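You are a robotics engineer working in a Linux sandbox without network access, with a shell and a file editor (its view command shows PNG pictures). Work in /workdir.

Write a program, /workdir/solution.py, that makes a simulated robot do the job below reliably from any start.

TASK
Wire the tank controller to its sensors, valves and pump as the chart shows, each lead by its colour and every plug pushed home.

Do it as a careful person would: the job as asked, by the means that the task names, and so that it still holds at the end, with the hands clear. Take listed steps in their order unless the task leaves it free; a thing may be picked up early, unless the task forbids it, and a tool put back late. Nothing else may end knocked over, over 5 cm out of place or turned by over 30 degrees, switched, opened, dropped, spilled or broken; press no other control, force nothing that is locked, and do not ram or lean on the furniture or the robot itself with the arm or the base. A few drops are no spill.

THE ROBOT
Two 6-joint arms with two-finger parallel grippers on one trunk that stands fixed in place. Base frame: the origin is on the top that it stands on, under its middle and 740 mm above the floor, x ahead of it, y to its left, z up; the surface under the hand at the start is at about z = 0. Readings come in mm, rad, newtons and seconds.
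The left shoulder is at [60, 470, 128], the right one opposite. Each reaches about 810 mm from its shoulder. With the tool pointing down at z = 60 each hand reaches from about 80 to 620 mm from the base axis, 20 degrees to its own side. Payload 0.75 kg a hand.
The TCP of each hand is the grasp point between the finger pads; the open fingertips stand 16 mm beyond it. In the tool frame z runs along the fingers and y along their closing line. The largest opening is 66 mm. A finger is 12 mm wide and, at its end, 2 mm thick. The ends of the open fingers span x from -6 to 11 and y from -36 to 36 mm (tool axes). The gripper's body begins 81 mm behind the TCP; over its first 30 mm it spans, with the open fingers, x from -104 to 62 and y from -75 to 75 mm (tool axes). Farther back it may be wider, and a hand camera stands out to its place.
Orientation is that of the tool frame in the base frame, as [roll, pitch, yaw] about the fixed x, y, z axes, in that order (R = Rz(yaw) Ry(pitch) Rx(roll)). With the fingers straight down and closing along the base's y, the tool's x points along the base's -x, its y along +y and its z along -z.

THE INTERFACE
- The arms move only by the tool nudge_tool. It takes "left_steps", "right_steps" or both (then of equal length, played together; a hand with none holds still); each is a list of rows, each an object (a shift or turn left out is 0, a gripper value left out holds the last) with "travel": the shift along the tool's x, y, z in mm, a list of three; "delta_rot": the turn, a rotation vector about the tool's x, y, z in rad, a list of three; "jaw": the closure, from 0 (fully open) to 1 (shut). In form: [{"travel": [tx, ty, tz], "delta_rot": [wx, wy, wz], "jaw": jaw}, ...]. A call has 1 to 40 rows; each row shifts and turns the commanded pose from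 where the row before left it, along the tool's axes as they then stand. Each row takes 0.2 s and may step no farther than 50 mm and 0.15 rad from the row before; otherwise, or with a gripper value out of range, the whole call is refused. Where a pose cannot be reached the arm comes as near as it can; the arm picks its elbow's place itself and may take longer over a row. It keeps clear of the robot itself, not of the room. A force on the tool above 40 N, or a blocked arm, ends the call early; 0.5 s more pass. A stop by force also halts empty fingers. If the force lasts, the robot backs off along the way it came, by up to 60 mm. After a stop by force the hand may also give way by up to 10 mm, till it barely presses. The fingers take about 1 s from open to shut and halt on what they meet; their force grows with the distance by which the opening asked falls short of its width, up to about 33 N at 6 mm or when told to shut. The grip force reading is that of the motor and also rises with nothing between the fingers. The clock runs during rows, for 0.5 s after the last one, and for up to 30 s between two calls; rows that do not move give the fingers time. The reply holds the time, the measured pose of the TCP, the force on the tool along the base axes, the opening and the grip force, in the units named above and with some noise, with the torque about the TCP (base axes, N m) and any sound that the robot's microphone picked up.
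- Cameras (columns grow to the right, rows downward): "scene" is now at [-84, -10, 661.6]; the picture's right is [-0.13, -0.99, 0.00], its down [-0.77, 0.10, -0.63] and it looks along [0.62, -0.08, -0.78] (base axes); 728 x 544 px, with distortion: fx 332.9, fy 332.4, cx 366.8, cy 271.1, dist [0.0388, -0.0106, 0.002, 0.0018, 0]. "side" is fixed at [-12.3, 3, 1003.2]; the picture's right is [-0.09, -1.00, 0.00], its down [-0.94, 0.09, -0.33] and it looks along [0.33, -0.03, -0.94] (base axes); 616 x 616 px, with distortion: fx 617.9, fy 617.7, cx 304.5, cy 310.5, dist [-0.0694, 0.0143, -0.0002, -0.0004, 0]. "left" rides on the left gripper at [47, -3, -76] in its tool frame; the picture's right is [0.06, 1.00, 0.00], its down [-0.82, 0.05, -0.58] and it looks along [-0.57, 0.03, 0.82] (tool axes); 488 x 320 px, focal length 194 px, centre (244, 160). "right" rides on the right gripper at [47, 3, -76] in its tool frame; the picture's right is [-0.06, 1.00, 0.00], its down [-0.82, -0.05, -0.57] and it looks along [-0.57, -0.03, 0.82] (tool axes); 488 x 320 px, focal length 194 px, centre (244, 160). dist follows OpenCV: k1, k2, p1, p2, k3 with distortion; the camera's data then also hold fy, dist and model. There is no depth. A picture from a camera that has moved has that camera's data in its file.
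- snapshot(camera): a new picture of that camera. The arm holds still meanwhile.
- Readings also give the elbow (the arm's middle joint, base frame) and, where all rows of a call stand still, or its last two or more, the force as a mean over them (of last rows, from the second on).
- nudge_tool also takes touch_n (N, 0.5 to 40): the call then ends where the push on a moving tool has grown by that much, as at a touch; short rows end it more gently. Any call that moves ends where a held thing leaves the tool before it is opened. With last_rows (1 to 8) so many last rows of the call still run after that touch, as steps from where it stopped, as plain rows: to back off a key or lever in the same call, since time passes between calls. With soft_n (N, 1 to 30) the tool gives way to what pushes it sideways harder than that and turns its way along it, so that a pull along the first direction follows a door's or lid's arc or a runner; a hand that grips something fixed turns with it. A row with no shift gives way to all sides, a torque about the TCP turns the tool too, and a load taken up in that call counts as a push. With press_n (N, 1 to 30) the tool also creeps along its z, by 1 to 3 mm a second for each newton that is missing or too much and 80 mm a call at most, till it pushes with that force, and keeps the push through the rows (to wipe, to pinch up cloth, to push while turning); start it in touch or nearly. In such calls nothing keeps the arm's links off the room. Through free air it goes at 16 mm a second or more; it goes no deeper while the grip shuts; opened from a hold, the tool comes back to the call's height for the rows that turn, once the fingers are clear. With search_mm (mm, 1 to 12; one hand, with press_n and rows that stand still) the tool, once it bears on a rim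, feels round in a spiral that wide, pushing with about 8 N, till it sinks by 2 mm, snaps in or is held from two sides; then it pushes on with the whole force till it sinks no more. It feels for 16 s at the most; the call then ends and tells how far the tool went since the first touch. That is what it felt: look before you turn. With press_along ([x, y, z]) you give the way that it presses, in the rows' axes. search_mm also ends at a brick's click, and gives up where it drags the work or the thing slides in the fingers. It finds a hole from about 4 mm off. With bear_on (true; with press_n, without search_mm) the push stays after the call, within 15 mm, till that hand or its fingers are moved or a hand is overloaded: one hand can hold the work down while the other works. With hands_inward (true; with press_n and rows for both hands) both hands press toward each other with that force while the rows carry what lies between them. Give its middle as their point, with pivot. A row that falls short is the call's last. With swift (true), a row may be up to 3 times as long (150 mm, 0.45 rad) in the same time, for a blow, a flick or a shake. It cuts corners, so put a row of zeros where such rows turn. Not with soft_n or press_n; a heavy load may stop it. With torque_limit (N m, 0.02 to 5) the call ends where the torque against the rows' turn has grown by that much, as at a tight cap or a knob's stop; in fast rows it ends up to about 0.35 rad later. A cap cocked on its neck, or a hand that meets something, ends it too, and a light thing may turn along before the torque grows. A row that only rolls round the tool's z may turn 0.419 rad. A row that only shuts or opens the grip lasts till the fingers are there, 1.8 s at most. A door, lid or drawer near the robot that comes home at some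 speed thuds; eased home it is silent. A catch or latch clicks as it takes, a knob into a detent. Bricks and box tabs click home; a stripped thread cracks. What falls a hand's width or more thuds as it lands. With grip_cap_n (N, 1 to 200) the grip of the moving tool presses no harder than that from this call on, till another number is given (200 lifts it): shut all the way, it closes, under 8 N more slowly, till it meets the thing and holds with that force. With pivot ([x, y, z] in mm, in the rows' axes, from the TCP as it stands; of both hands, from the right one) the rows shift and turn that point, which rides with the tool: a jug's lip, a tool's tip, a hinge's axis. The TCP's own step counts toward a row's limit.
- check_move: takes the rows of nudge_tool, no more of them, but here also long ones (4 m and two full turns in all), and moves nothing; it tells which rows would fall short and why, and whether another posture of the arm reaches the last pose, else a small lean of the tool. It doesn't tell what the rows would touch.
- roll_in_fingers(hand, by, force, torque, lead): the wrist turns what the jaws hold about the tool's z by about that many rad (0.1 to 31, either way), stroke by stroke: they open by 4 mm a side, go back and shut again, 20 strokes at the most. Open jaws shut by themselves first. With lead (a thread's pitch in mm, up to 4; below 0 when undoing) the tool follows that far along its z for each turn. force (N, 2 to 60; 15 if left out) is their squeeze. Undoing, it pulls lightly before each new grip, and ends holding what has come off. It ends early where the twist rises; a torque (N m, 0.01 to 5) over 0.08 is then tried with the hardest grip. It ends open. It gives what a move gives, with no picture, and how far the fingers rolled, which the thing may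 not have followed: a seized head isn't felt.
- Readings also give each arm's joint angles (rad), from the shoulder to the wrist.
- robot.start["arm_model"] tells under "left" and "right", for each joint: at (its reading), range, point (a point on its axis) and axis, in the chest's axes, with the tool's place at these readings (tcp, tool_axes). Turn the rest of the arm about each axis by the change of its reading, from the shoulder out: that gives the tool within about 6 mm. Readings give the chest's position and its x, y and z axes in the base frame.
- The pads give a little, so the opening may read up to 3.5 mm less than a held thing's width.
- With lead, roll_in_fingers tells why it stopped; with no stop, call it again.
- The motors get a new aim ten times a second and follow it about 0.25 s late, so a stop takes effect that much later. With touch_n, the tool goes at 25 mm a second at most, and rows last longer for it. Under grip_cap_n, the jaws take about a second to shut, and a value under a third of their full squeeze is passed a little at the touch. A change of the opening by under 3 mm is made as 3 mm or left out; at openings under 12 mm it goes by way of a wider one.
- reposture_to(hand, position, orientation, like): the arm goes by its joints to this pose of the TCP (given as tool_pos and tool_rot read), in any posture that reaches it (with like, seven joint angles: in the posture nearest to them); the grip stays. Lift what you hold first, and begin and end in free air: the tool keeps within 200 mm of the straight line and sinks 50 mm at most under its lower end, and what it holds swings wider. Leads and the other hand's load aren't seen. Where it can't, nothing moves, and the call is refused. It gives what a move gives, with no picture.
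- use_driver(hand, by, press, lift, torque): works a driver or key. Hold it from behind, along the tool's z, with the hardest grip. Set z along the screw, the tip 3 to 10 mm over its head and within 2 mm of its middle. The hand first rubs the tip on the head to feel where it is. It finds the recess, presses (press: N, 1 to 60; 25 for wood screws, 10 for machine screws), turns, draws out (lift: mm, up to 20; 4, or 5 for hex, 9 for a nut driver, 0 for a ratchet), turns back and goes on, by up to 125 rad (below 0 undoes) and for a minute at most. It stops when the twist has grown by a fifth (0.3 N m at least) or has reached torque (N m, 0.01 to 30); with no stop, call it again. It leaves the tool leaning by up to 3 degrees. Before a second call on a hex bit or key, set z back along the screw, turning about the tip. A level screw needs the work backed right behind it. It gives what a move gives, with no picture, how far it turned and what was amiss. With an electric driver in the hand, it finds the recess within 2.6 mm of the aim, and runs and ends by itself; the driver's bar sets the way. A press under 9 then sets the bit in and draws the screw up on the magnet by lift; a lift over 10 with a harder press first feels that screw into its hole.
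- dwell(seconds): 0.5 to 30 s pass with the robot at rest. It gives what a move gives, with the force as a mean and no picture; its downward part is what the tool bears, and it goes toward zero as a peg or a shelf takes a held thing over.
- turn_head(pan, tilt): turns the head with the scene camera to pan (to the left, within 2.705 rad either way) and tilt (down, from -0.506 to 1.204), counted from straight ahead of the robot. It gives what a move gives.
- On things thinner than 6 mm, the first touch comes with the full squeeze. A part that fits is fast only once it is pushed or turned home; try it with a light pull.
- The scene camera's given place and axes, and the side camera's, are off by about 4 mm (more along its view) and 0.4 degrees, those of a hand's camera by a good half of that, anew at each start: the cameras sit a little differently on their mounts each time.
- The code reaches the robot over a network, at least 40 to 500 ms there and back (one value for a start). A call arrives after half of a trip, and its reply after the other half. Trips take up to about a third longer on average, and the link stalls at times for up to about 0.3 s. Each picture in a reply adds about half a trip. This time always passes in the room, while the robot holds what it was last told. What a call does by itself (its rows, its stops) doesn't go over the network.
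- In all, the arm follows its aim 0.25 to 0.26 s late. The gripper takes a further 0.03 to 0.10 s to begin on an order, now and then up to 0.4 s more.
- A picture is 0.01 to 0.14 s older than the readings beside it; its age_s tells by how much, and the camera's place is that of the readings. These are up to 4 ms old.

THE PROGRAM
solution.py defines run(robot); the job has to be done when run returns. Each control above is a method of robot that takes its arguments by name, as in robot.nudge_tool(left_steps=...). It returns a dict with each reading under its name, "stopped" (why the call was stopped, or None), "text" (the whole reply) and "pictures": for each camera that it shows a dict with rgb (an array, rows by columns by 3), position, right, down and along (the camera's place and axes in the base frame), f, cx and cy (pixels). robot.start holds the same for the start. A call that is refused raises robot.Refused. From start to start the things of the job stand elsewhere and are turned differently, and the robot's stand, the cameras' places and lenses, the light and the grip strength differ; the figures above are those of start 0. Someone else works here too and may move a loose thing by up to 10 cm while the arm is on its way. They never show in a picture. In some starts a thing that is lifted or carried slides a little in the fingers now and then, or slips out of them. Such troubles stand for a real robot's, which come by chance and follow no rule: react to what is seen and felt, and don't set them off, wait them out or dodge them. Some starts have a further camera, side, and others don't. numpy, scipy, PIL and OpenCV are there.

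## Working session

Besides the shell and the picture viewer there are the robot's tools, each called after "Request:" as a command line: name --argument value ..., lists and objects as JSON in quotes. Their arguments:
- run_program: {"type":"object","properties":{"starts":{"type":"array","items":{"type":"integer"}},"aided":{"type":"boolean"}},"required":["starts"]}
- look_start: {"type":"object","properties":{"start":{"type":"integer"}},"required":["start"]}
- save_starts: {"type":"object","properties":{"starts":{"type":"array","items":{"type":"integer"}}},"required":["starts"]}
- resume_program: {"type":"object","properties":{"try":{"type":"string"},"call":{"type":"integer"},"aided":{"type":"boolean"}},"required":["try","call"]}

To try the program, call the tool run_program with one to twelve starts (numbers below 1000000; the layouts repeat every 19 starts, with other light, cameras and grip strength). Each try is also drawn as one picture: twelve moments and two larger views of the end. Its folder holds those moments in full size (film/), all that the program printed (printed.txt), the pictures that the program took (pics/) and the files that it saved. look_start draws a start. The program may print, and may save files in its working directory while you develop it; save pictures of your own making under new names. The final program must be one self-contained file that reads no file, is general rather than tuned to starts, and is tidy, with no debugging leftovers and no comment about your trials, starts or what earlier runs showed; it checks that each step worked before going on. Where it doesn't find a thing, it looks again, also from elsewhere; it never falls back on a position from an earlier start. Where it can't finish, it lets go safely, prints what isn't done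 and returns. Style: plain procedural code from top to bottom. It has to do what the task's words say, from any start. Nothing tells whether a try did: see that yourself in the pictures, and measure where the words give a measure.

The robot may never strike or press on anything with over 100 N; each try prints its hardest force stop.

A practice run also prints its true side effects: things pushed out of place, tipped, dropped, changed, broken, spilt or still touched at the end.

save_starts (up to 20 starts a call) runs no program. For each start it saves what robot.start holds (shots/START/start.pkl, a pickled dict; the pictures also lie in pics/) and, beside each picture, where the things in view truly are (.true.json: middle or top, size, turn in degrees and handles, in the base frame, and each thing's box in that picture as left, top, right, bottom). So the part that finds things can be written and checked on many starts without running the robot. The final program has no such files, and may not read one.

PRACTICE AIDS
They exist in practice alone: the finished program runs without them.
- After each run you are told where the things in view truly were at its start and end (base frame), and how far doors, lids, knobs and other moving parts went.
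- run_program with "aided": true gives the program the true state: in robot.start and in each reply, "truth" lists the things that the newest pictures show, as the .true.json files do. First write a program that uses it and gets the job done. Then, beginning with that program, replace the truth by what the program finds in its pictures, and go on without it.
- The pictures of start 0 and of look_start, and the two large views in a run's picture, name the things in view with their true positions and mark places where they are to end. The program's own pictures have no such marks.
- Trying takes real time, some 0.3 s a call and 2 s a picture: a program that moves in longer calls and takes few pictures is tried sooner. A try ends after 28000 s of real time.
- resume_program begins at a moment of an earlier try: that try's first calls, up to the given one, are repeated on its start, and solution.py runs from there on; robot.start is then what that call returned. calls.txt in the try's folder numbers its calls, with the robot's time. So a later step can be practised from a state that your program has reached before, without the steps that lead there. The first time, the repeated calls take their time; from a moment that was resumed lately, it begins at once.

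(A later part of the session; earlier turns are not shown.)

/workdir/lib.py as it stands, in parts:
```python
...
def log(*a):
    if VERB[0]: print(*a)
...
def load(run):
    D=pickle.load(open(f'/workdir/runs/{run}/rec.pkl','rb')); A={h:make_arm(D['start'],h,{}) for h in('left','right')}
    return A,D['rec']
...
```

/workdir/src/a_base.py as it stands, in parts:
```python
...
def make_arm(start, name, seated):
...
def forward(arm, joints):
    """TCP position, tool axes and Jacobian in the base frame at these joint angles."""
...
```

View /workdir/v/a.png

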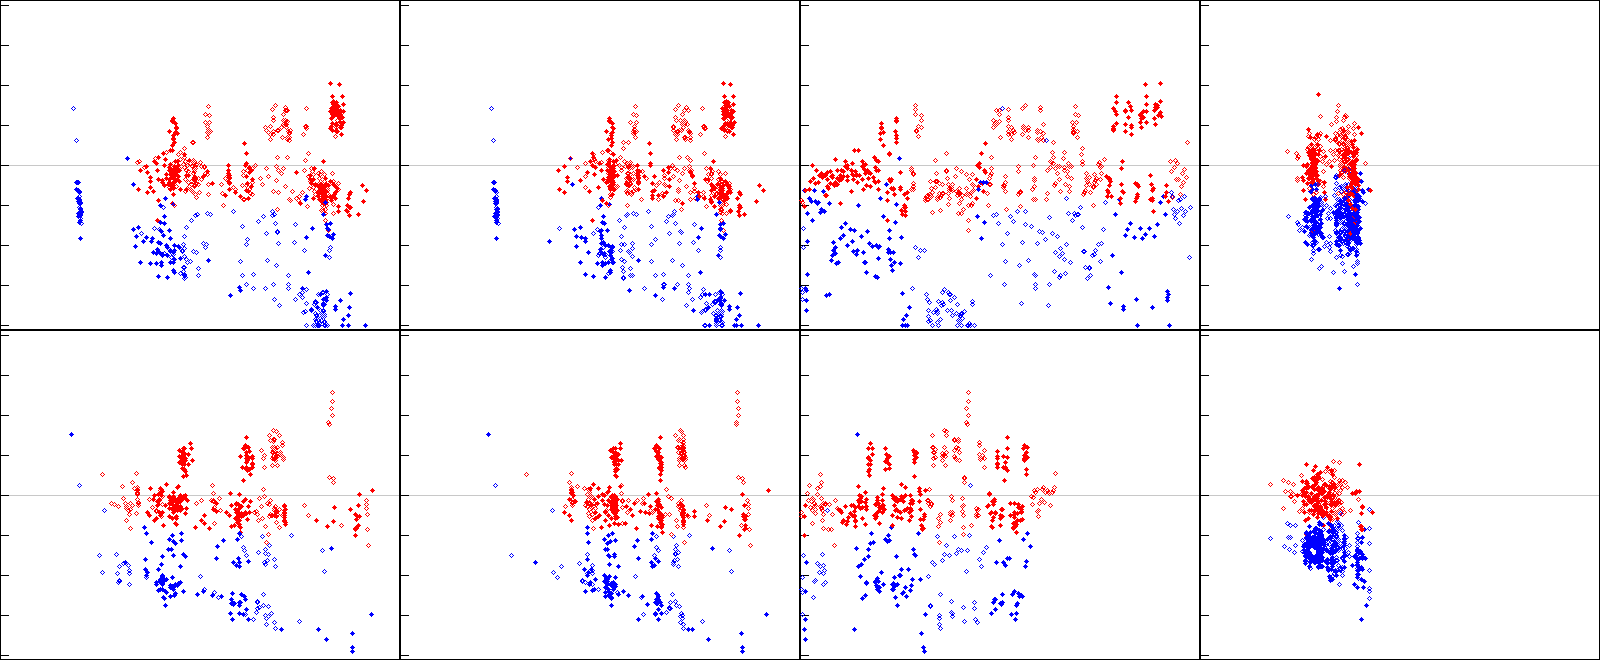

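```bash
cd /workdir; cat > t11.py <<'E'
exec(open('lib.py').read())
np.set_printoptions(precision=0,suppress=True,linewidth=200)
s=16
M=pickle.load(open(f'runs/015_start{s}/moves.pkl','rb'))
A={h:make_arm(pickle.load(open(f'shots/{s}/start.pkl','rb')),h,{}) for h in('left','right')}
for m in M:
    if 536<m['t']<600:
        a=A[m['arm']]; P,R,J=forward(a,m['joints'])
        print('%6.1f'%m['t'],'F' if m['free'] else 'c',len(m['path']),P,'j2 want %.0f got %.0f off %.0f'%((m['path'][-1]-m['before'])[1]*1e3,(m['joints']-m['before'])[1]*1e3,(m['commands'][-1]-m['joints'])[1]*1e3),'way',m['way'][1],'drag',m['drag'][:,1]*1e3, 'j3 off %.0f'%((m['commands'][-1]-m['joints'])[2]*1e3))
E
python3 t11.py | cut -c1-230; grep -v TEXT runs/015_start16/log.txt | awk '$1>536 && $1<585' | grep -v settle | cut -c1-120
```

```text
 537.0 F 13 [ 266. -217.  109.] j2 want 443 got 442 off -2 way 1.0 drag [-2.  5.] j3 off -16
 538.6 F 4 [ 280. -221.   57.] j2 want 108 got 105 off 1 way 1.0 drag [-2.  5.] j3 off -1
 540.0 F 3 [ 285. -221.   36.] j2 want 49 got 55 off -7 way 1.0 drag [-0.  5.] j3 off 8
 541.4 c 4 [ 288. -223.   20.] j2 want 35 got 35 off -3 way 1.0 drag [-2.  5.] j3 off 1
 543.7 F 2 [ 279. -220.   59.] j2 want -95 got -90 off -25 way -1.0 drag [-2.  5.] j3 off -11
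 545.9 F 8 [ 279. -213.   67.] j2 want -60 got -64 off 1 way 1.0 drag [-2.  3.] j3 off -8
 547.3 F 4 [ 312. -213.   52.] j2 want 90 got 89 off -1 way 1.0 drag [-0.  3.] j3 off -18
 548.6 F 3 [ 324. -210.   55.] j2 want -9 got -8 off -22 way -1.0 drag [-0.  3.] j3 off 3
 549.8 F 3 [ 332. -210.   55.] j2 want 9 got 12 off -4 way 1.0 drag [-0.  3.] j3 off -13
 550.7 F 1 [ 329. -211.   54.] j2 want -2 got -1 off -24 way -1.0 drag [-1.  3.] j3 off -1
 551.5 F 1 [ 330. -212.   55.] j2 want -2 got -3 off -22 way -1.0 drag [-1.  2.] j3 off -12
 552.3 F 1 [ 330. -211.   54.] j2 want 1 got 2 off -3 way 1.0 drag [-1.  3.] j3 off -0
 553.4 c 3 [ 335. -211.   55.] j2 want 7 got 8 off -4 way 1.0 drag [-2.  3.] j3 off -11
 561.8 F 3 [ 312. -209.   59.] j2 want -62 got -70 off -14 way -1.0 drag [-2.  3.] j3 off 5
 563.3 F 4 [ 330. -210.   60.] j2 want 42 got 30 off 9 way 1.0 drag [-2.  5.] j3 off -12
 564.5 F 3 [ 335. -210.   59.] j2 want 22 got 9 off 12 way 1.0 drag [0. 5.] j3 off -16
 565.3 F 1 [ 336. -210.   59.] j2 want 13 got 4 off 9 way 1.0 drag [2. 5.] j3 off -12
 566.1 F 1 [ 334. -210.   57.] j2 want 8 got 4 off 8 way 1.0 drag [4. 5.] j3 off 0
 566.9 F 1 [ 335. -212.   56.] j2 want 4 got 0 off 9 way 1.0 drag [6. 5.] j3 off -15
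 567.6 F 1 [ 335. -210.   56.] j2 want 4 got 6 off 6 way 1.0 drag [8. 5.] j3 off -12
 568.4 F 1 [ 335. -210.   58.] j2 want -1 got -6 off -15 way -1.0 drag [8. 5.] j3 off 3
 569.4 F 1 [ 335. -211.   54.] j2 want 5 got 5 off 6 way 1.0 drag [8. 7.] j3 off -2
 570.2 F 1 [ 336. -210.   56.] j2 want 0 got 2 off 5 way 1.0 drag [8. 7.] j3 off -7
 571.3 c 3 [ 339. -211.   56.] j2 want 6 got 6 off 6 way 1.0 drag [8. 7.] j3 off -9
 579.6 F 4 [ 316. -210.   59.] j2 want -64 got -70 off -12 way -1.0 drag [8. 7.] j3 off 4
 581.1 F 4 [ 333. -210.   51.] j2 want 57 got 56 off 8 way 1.0 drag [8. 9.] j3 off -10
 582.3 F 3 [ 338. -213.   50.] j2 want 12 got 5 off 13 way 1.0 drag [8. 9.] j3 off -18
 583.1 F 1 [ 340. -212.   50.] j2 want 6 got 6 off 9 way 1.0 drag [10.  9.] j3 off -10
 584.3 c 3 [ 344. -212.   50.] j2 want 8 got 7 off 9 way 1.0 drag [10.  9.] j3 off -11
 592.7 F 4 [ 321. -212.   53.] j2 want -53 got -59 off -10 way -1.0 drag [10.  9.] j3 off 5
 594.1 F 3 [ 333. -212.   50.] j2 want 31 got 29 off 10 way 1.0 drag [10. 11.] j3 off -13
 595.2 F 3 [ 339. -213.   50.] j2 want 12 got 9 off 12 way 1.0 drag [11. 11.] j3 off -13
 596.4 c 3 [ 344. -212.   50.] j2 want 10 got 10 off 10 way 1.0 drag [12. 11.] j3 off -11
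 537.0   seen red [ -78.1 -312.1    7.2] -22.8 rough 0.99 fit 1.00 tilt -19.0
 537.0   grasp {'lean': 0.26, 'roll': 0.0, 'along': -4.0, 'opening': 28.0, 'floor': 0.0, 'flip': 0.0, 'cost': 0.7}
 538.6   seen red [ -77.6 -312.5    7.4] -22.8 rough 0.99 fit 0.71 tilt -0.5
 538.6   grasp {'lean': 0.26, 'roll': 0.0, 'along': -4.0, 'opening': 28.0, 'floor': 0.0, 'flip': 0.0, 'cost': 0.7}
 541.4   down [ 0.6 -0.2 -0.9]
 543.7   holding 13.3 [-0.9 -0.  10.2] 15.7
 547.3   in hand [-0.6  0.  11.7] lean 24.9 yaw -0.7 score 0.87
 547.3   socket [-0.7  0.6  0.3] 38 1.0
 553.4     entry [ 2.1 -0.1 -0.1]
 554.6   press [4, 8, 12] [-19.3  -4.4   3.8] []
 554.6     12N [ 3.1  0.3 -0.4]
 556.4   press [16, 19, 22, 25, 28, 28] [-32.6  -3.2  -4.8] []
 556.4     push [ 4.3 -0.  -3.1]
 558.0   press [10, 20, 27, 34, 34] [-34.6  -2.2  -6.6] []
 558.0     push [ 6.1 -0.3 -3.3]
 559.8 STOPPED stopped in row 5 (right hand): the arm was blocked; the commanded pose is now the measured one
 559.8   press [10, 20, 29, 38, 38] [-0.4 -0.4 -0.1] []
 559.8     push [ 8.3 -0.2 -3. ]
 560.6     relaxed [ 8.5  0.9 -2.7]
 560.6   MISS
 561.8   in hand [ 3.5  0.2 10.9] lean 23.3 yaw -0.5 score 0.74
 561.8   socket [-0.3  0.9 -0.2] 26 0.68
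 571.3     entry [1.4 0.1 0.6]
 572.5   press [4, 8, 12] [-17.   -5.6   3.2] []
 572.5     12N [ 4.1 -1.   0.4]
 574.3   press [16, 19, 22, 25, 28, 28] [-29.2  -4.2  -5. ] []
 574.3     push [ 6.2 -1.6 -3.4]
 575.9   press [10, 20, 27, 34, 34] [-33.6  -4.4  -7.2] []
 575.9     push [ 9.1 -2.1 -3.4]
 577.4   press [10, 20, 29, 38, 38] [-32.7  -0.1   0.3] []
 577.4     push [21.5 -7.6  1.3]
 578.2     relaxed [21.4 -6.2  1.2]
 578.2   MISS
 579.6   in hand [5.1 0.7 4.3] lean 19.8 yaw -0.3 score 0.29
 579.6   socket [-0.7  0.8  0.1] 32 0.84
 584.3     entry [1.5 0.1 0.6]
```

```bash
cd /workdir; head -8 runs/008_start0/printed.txt | cut -c1-200; head -12 runs/010_start0/printed.txt | cut -c1-160; cat > t11.py <<'E'
exec(open('lib.py').read())
np.set_printoptions(precision=2,suppress=True,linewidth=200)
for s in (0,14,16):
  M=pickle.load(open(f'runs/015_start{s}/moves.pkl','rb'))
  A={h:make_arm(pickle.load(open(f'shots/{s}/start.pkl','rb')),h,{}) for h in('left','right')}
  stops=[float(l.split()[0]) for l in open(f'runs/015_start{s}/log.txt') if 'STOPPED' in l]
  conn=[float(l.split()[0]) for l in open(f'runs/015_start{s}/log.txt') if ' connect ' in l]
  for h in ('left','right'):
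    R_=[]
    for m in M:
        if not m['free'] or m['arm']!=h or len(m['path'])>4: continue
        c=max([t for t in conn if t<=m['t']]+[0])
        if any(c<t<=m['t'] for t in stops): continue
        a=A[h]; P,R,J=forward(a,m['joints']); lev=J[2]+np.cross(J[3:].T,-150*R[:,2])[:,2]
        if np.linalg.norm(P-forward(a,m['before'])[0])>25: continue
        R_.append((m['joints']-m['before'],m['commands'][-1]-m['joints'],m['way'],lev))
    if len(R_)<25: continue
    d,o,w,lev=map(np.array,zip(*R_)); out=[]
    for j in range(6):
        g=d[:,j]*w[:,j]>1.4e-3
        F=np.c_[np.ones(g.sum()),w[g,j]] if j!=1 else np.c_[np.ones(g.sum()),w[g,j],(-lev[g,j]-400)/100,w[g,j]*(-lev[g,j]-400)/100]
        r=least_squares(lambda p:F@p-o[g,j]*1e3,np.zeros(F.shape[1]),loss='soft_l1')
        out.append('%s sd%.1f'%(r.x.round(1),1.48*np.median(np.abs(r.fun))))
    print(s,h,len(d),*out,np.median(lev,0).round())
E
python3 t11.py | cut -c1-230
```

```text
go left [447.3 114.   59.3] at [390.9  72.6  50.9] err [-56.4 -41.4  -8.4] [-0.27  3.31 -5.5 ] t 79.8 F [-21.2, -0.5, 0.6] w 13.6 32.9 
       {'name': 'yellow plug', 'centre': [402.0, 72.0, 39.0], 'size': [15.0, 15.0, 48.0], 'yaw': 59.0, 'tilt': 92, 'foot_top_z': [31.0, 48.0]} [391.6  71.2  49.6] [-0.8 -0.4  0.6] [0.12, 0.26, 0.05]
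go left [452.1 118.   60.1] at [394.9  73.4  51.2] err [-57.2 -44.6  -8.9] [-0.29  3.   -6.55] t 81.8 F [-19.1, -1.0, -4.1] w 13.6 32.9 
    ['heard: snap']
       {'name': 'yellow plug', 'centre': [406.0, 72.0, 40.0], 'size': [15.0, 15.0, 48.0], 'yaw': 62.0, 'tilt': 91, 'foot_top_z': [32.0, 48.0]} [395.6  71.9  49.9] [-0.8 -1.   0.1] [-0.11, 0.43, -0.07]
go left [456.7 122.   61. ] at [394.8  72.8  51.9] err [-61.9 -49.2  -9.1] [-0.32  3.39 -6.94] t 83.8 F [-0.4, 0.7, 0.6] w 13.6 32.8 stopped in row 3 (left hand): the arm was blocked; the commanded po
    ['stops so far: 1', 'stopped in row 3 (left hand): the arm was blocked; the commanded pose is now the measured one']
       {'name': 'yellow plug', 'centre': [406.0, 72.0, 40.0], 'size': [15.0, 15.0, 48.0], 'yaw': 84.0, 'tilt': 90, 'foot_top_z': [32.0, 48.0]} [395.5  71.3  50.6] [-0.8 -0.9  0.2] [0.07, 0.05, 0.02]
90.1 stopped in row 28 (left hand): the arm was blocked; the commanded pose is now the measured one [-0.4, 1.4, 1.0] None [394.7, 72.8, 51.9] []
  F [28, 0, 0] err [68.9 52.  12. ] 87.2 [-0.148 -0.005 -0.02  -0.056 -0.02  -0.   ]
       ([406.0, 72.0, 40.0], 90) [395.4  71.3  50.5] [-1.  -0.7  0. ] [0.0, -0.04, 0.01]
93.2 stopped in row 9 (left hand): the arm was blocked; the commanded pose is now the measured one [0.8, -0.4, 1.3] None [394.8, 72.8, 52.0] []
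  F [36, 0, 0] err [87.1 69.  15.5] 112.2 [-0.191 -0.006 -0.026 -0.072 -0.026 -0.   ]
       ([406.0, 72.0, 40.0], 90) [395.5  71.3  50.6] [-1.  -0.7  0. ] [0.05, 0.01, 0.0]
95.8 stopped in row 7 (left hand): the arm was blocked; the commanded pose is now the measured one [-0.2, 0.6, 1.0] None [394.8, 72.8, 52.0] []
  F [30, 0, 0] err [73.6 56.2 12.9] 93.5 [-0.159 -0.005 -0.022 -0.06  -0.022 -0.   ]
       ([406.0, 72.0, 40.0], 90) [395.5  71.3  50.6] [-1.  -0.7 -0. ] [-0.03, -0.07, 0.0]
103.5 stopped in row 32 (left hand): the arm was blocked; the commanded pose is now the measured one [-0.6, 0.8, 1.9] None [395.1, 72.7, 52.0] []
  F [32, -6.4, 0] err [69.4 45.4 16.7] 84.6 [-0.141 -0.007 -0.029 -0.056 -0.031 -0.   ]
       ([406.0, 72.0, 40.0], 90) [395.8  71.2  50.6] [-1.1 -0.7 -0. ] [-0.08, -0.12, -0.02]
0 right 82 [0.8 4.1] sd4.2 [-19.1  14.   -7.2   4.1] sd2.3 [-7.9  8.8] sd7.3 [-3.2  3.3] sd7.4 [-3.6  5.1] sd6.6 [1.2 6.8] sd10.4 [   0. -290. -250.   -3.  -12.   -0.]
14 left 257 [-0.2  2.3] sd2.2 [-16.3  12.2  -5.5   2.7] sd3.0 [-6.6  8.3] sd4.2 [-2.8  1.8] sd4.1 [-1.1  3. ] sd3.9 [0.5 2.9] sd5.5 [   0. -490. -280.  -16.   -3.    0.]
14 right 169 [-0.2  3.3] sd2.5 [-16.3  11.5  -4.3   2.2] sd2.4 [-7.6  6.2] sd3.5 [-2.   2.6] sd4.6 [-0.8  2.6] sd3.2 [-0.2  2.2] sd7.1 [   0. -322. -243.  -12.   -9.   -0.]
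16 left 80 [-0.3  3.1] sd2.4 [-15.9  11.9  -3.2   2.5] sd1.9 [-7.1  5.9] sd3.3 [-1.7  2.2] sd3.6 [0.7 3.9] sd4.5 [-0.9  3.2] sd5.0 [   0. -433. -260.  -14.   -1.   -0.]
16 right 197 [-0.2  3.1] sd2.0 [-15.9  11.5  -4.1   1.9] sd1.8 [-7.3  6.3] sd3.1 [-1.7  2.7] sd3.9 [0.2 2.7] sd3.0 [-0.4  2.6] sd4.9 [   0. -322. -246.  -16.   -1.    0.]
```

```bash
cd /workdir; for s in 0 14 16; do grep -v TEXT runs/015_start$s/log.txt | awk '/ connect /{sock=$4} /STOPPED/{st=$6" "$9" "$10" "$11" "$12} /press/{ if(st!=""||$0~/snap/||($0~/34\]/&&n[sock]++<1)) {print sock,$0,st}; st=""}' | cut -c1-150 | awk '{k=$1 $4 $5 $6 $7 $NF; if(c[k]++<1) print}' ; echo; done
```

```text
9  115.5   press [10, 20, 27, 34, 34] [-38.6  -1.1  -6.9] [] 
9  117.5   press [10, 20, 29, 38, 38] [ 1.6 -0.2 -0.3] [] 5 the force on the
9  322.3   press [10, 20, 27, 34, 34] [-34.6  -0.8  -4. ] ['heard: snap'] 

4  234.0   press [4, 8, 12] [-15.1  -5.7  -2.6] ['heard: snap'] 
8  352.7   press [10, 20, 27, 34, 34] [-16.3  -0.4  -4.1] [] 
8  660.8   press [10, 20, 29, 38, 38] [-0.6  1.2 -0.1] [] 5 the force on the
8  701.2   press [10, 20, 27, 34, 34] [-1.2  0.2 -0.1] [] 5 the force on the
2  944.5   press [16, 19, 22, 25, 28, 28] [ 0.2 -0.2 -0.3] [] 6 the arm was blocked;
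2  946.3   press [10, 20, 27, 34, 34] [-0.2  0.2  0.5] [] 5 the arm was blocked;
2  948.0   press [10, 20, 29, 38, 38] [-0.4 -0.5 -0.4] [] 5 the arm was blocked;
2  970.8   press [10, 20, 29, 38, 38] [0.1 1.6 0.5] [] 5 the arm was blocked
2  989.8   press [16, 19, 22, 25, 28, 28] [-1.   2.3 -0.7] [] 6 the arm was blocked
2  991.7   press [10, 20, 27, 34, 34] [-1.   0.9  0.3] [] 5 the arm was blocked
2 1012.4   press [16, 19, 22, 25, 28, 28] [0.  0.6 0.2] [] 6 the force on the
0 1586.6   press [16, 19, 22, 25, 28, 28] [ 1.7 -1.8 -0.2] [] 6 the arm was blocked;
0 1588.5   press [10, 20, 27, 34, 34] [ 0.9 -1.2 -0.2] [] 5 the force on the
0 1590.6   press [10, 20, 29, 38, 38] [ 1.4 -1.1  0.2] [] 5 the arm was blocked
0 1614.2   press [10, 20, 29, 38, 38] [ 1.5 -1.9  0.4] [] 5 the force on the
0 1709.7   press [10, 20, 27, 34, 34] [-26.7   3.   -0.3] [] 
0 1757.5   press [10, 20, 27, 34, 34] [ 0.9 -1.7  0.6] [] 6 the arm was blocked
0 1996.2   press [16, 19, 22, 25, 28, 28] [ 1.1 -1.3 -0.2] [] 6 the force on the
6 2118.5   press [10, 20, 27, 34, 34] [-27.3   1.5  -5.1] [] 
6 2244.3   press [10, 20, 27, 34, 34] [-1.5  0.2 -0.2] [] 5 the force on the
6 2269.6   press [10, 20, 29, 38, 38] [-2.   0.5  0.6] [] 5 the force on the
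3 2575.5   press [16, 19, 22, 25, 28, 28] [0.2 2.  0.4] [] 5 the arm was blocked;
3 2577.2   press [10, 20, 27, 34, 34] [ 0.   2.1 -0.4] [] 5 the arm was blocked;
3 2579.0   press [10, 20, 29, 38, 38] [1.  3.2 0.8] [] 5 the arm was blocked;
3 2599.8   press [10, 20, 27, 34, 34] [0.5 2.1 0.5] [] 5 the arm was blocked
3 2601.7   press [10, 20, 29, 38, 38] [1.9 3.9 0.9] [] 5 the arm was blocked
3 2620.7   press [16, 19, 22, 25, 28, 28] [-0.1  1.  -0.8] [] 6 the arm was blocked
3 2624.4   press [10, 20, 29, 38, 38] [1.9 2.3 1.1] [] 5 the force on the
3 2746.6   press [10, 20, 27, 34, 34] [1.9 2.9 0.4] [] 5 the force on the
3 2963.7   press [16, 19, 22, 25, 28, 28] [ 0.2  1.5 -0.1] [] 6 the force on the

6  137.7   press [10, 20, 27, 34, 34] [-24.4  -2.4  -5.4] [] 
6  215.0   press [16, 19, 22, 25, 28, 28] [-0.3 -0.2  0.1] [] 6 the force on the
6  216.7   press [10, 20, 27, 34, 34] [-0.4 -1.  -0.4] [] 5 the force on the
6  218.2   press [10, 20, 29, 38, 38] [-0.2 -0.2 -0.3] [] 5 the force on the
4  465.0   press [16, 19, 22, 25, 28, 28] [ 0.  -1.7 -1.6] ['heard: snap'] 6 the arm was blocked;
8  558.0   press [10, 20, 27, 34, 34] [-34.6  -2.2  -6.6] [] 
8  559.8   press [10, 20, 29, 38, 38] [-0.4 -0.4 -0.1] [] 5 the arm was blocked;
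8  602.8   press [10, 20, 29, 38, 38] [-0.2 -0.5 -0.9] [] 5 the force on the
2 1088.6   press [16, 19, 22, 25, 28, 28] [-0.3 -1.2 -1.1] [] 6 the arm was blocked;
2 1090.1   press [10, 20, 27, 34, 34] [ 2.1 -1.8 -1.2] [] 5 the arm was blocked;
2 1091.7   press [10, 20, 29, 38, 38] [ 0.7 -0.9 -0.5] [] 5 the arm was blocked;
2 1109.4   press [10, 20, 29, 38, 38] [ 0.  -1.4 -0.6] [] 5 the arm was blocked
2 1126.2   press [10, 20, 27, 34, 34] [ 0.3 -0.2 -1.2] [] 6 the arm was blocked
2 1188.9   press [10, 20, 27, 34, 34] [ 0.4 -0.8 -0.6] [] 6 the force on the
2 1190.5   press [10, 20, 29, 38, 38] [ 0.2 -1.1  0.3] [] 5 the force on the
2 1368.5   press [4, 8, 12] [-23.4   6.5  11.7] [] 8 the force on the
7 1618.6   press [16, 19, 22, 25, 28, 28] [-0.1  0.9 -0.2] [] 6 the arm was blocked;
7 1620.3   press [10, 20, 27, 34, 34] [ 0.5  0.8 -0.4] [] 5 the arm was blocked;
7 1621.9   press [10, 20, 29, 38, 38] [0.6 1.2 0.7] [] 5 the arm was blocked;
7 1690.3   press [10, 20, 27, 34, 34] [0.2 0.4 0. ] [] 5 the force on the
7 1692.0   press [10, 20, 29, 38, 38] [0.2 0.8 0. ] [] 5 the force on the
7 1718.9   press [10, 20, 27, 34, 34] [0.6 1.9 0.2] [] 5 the arm was blocked
7 1720.7   press [10, 20, 29, 38, 38] [ 0.4  1.2 -1. ] [] 5 the arm was blocked
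```

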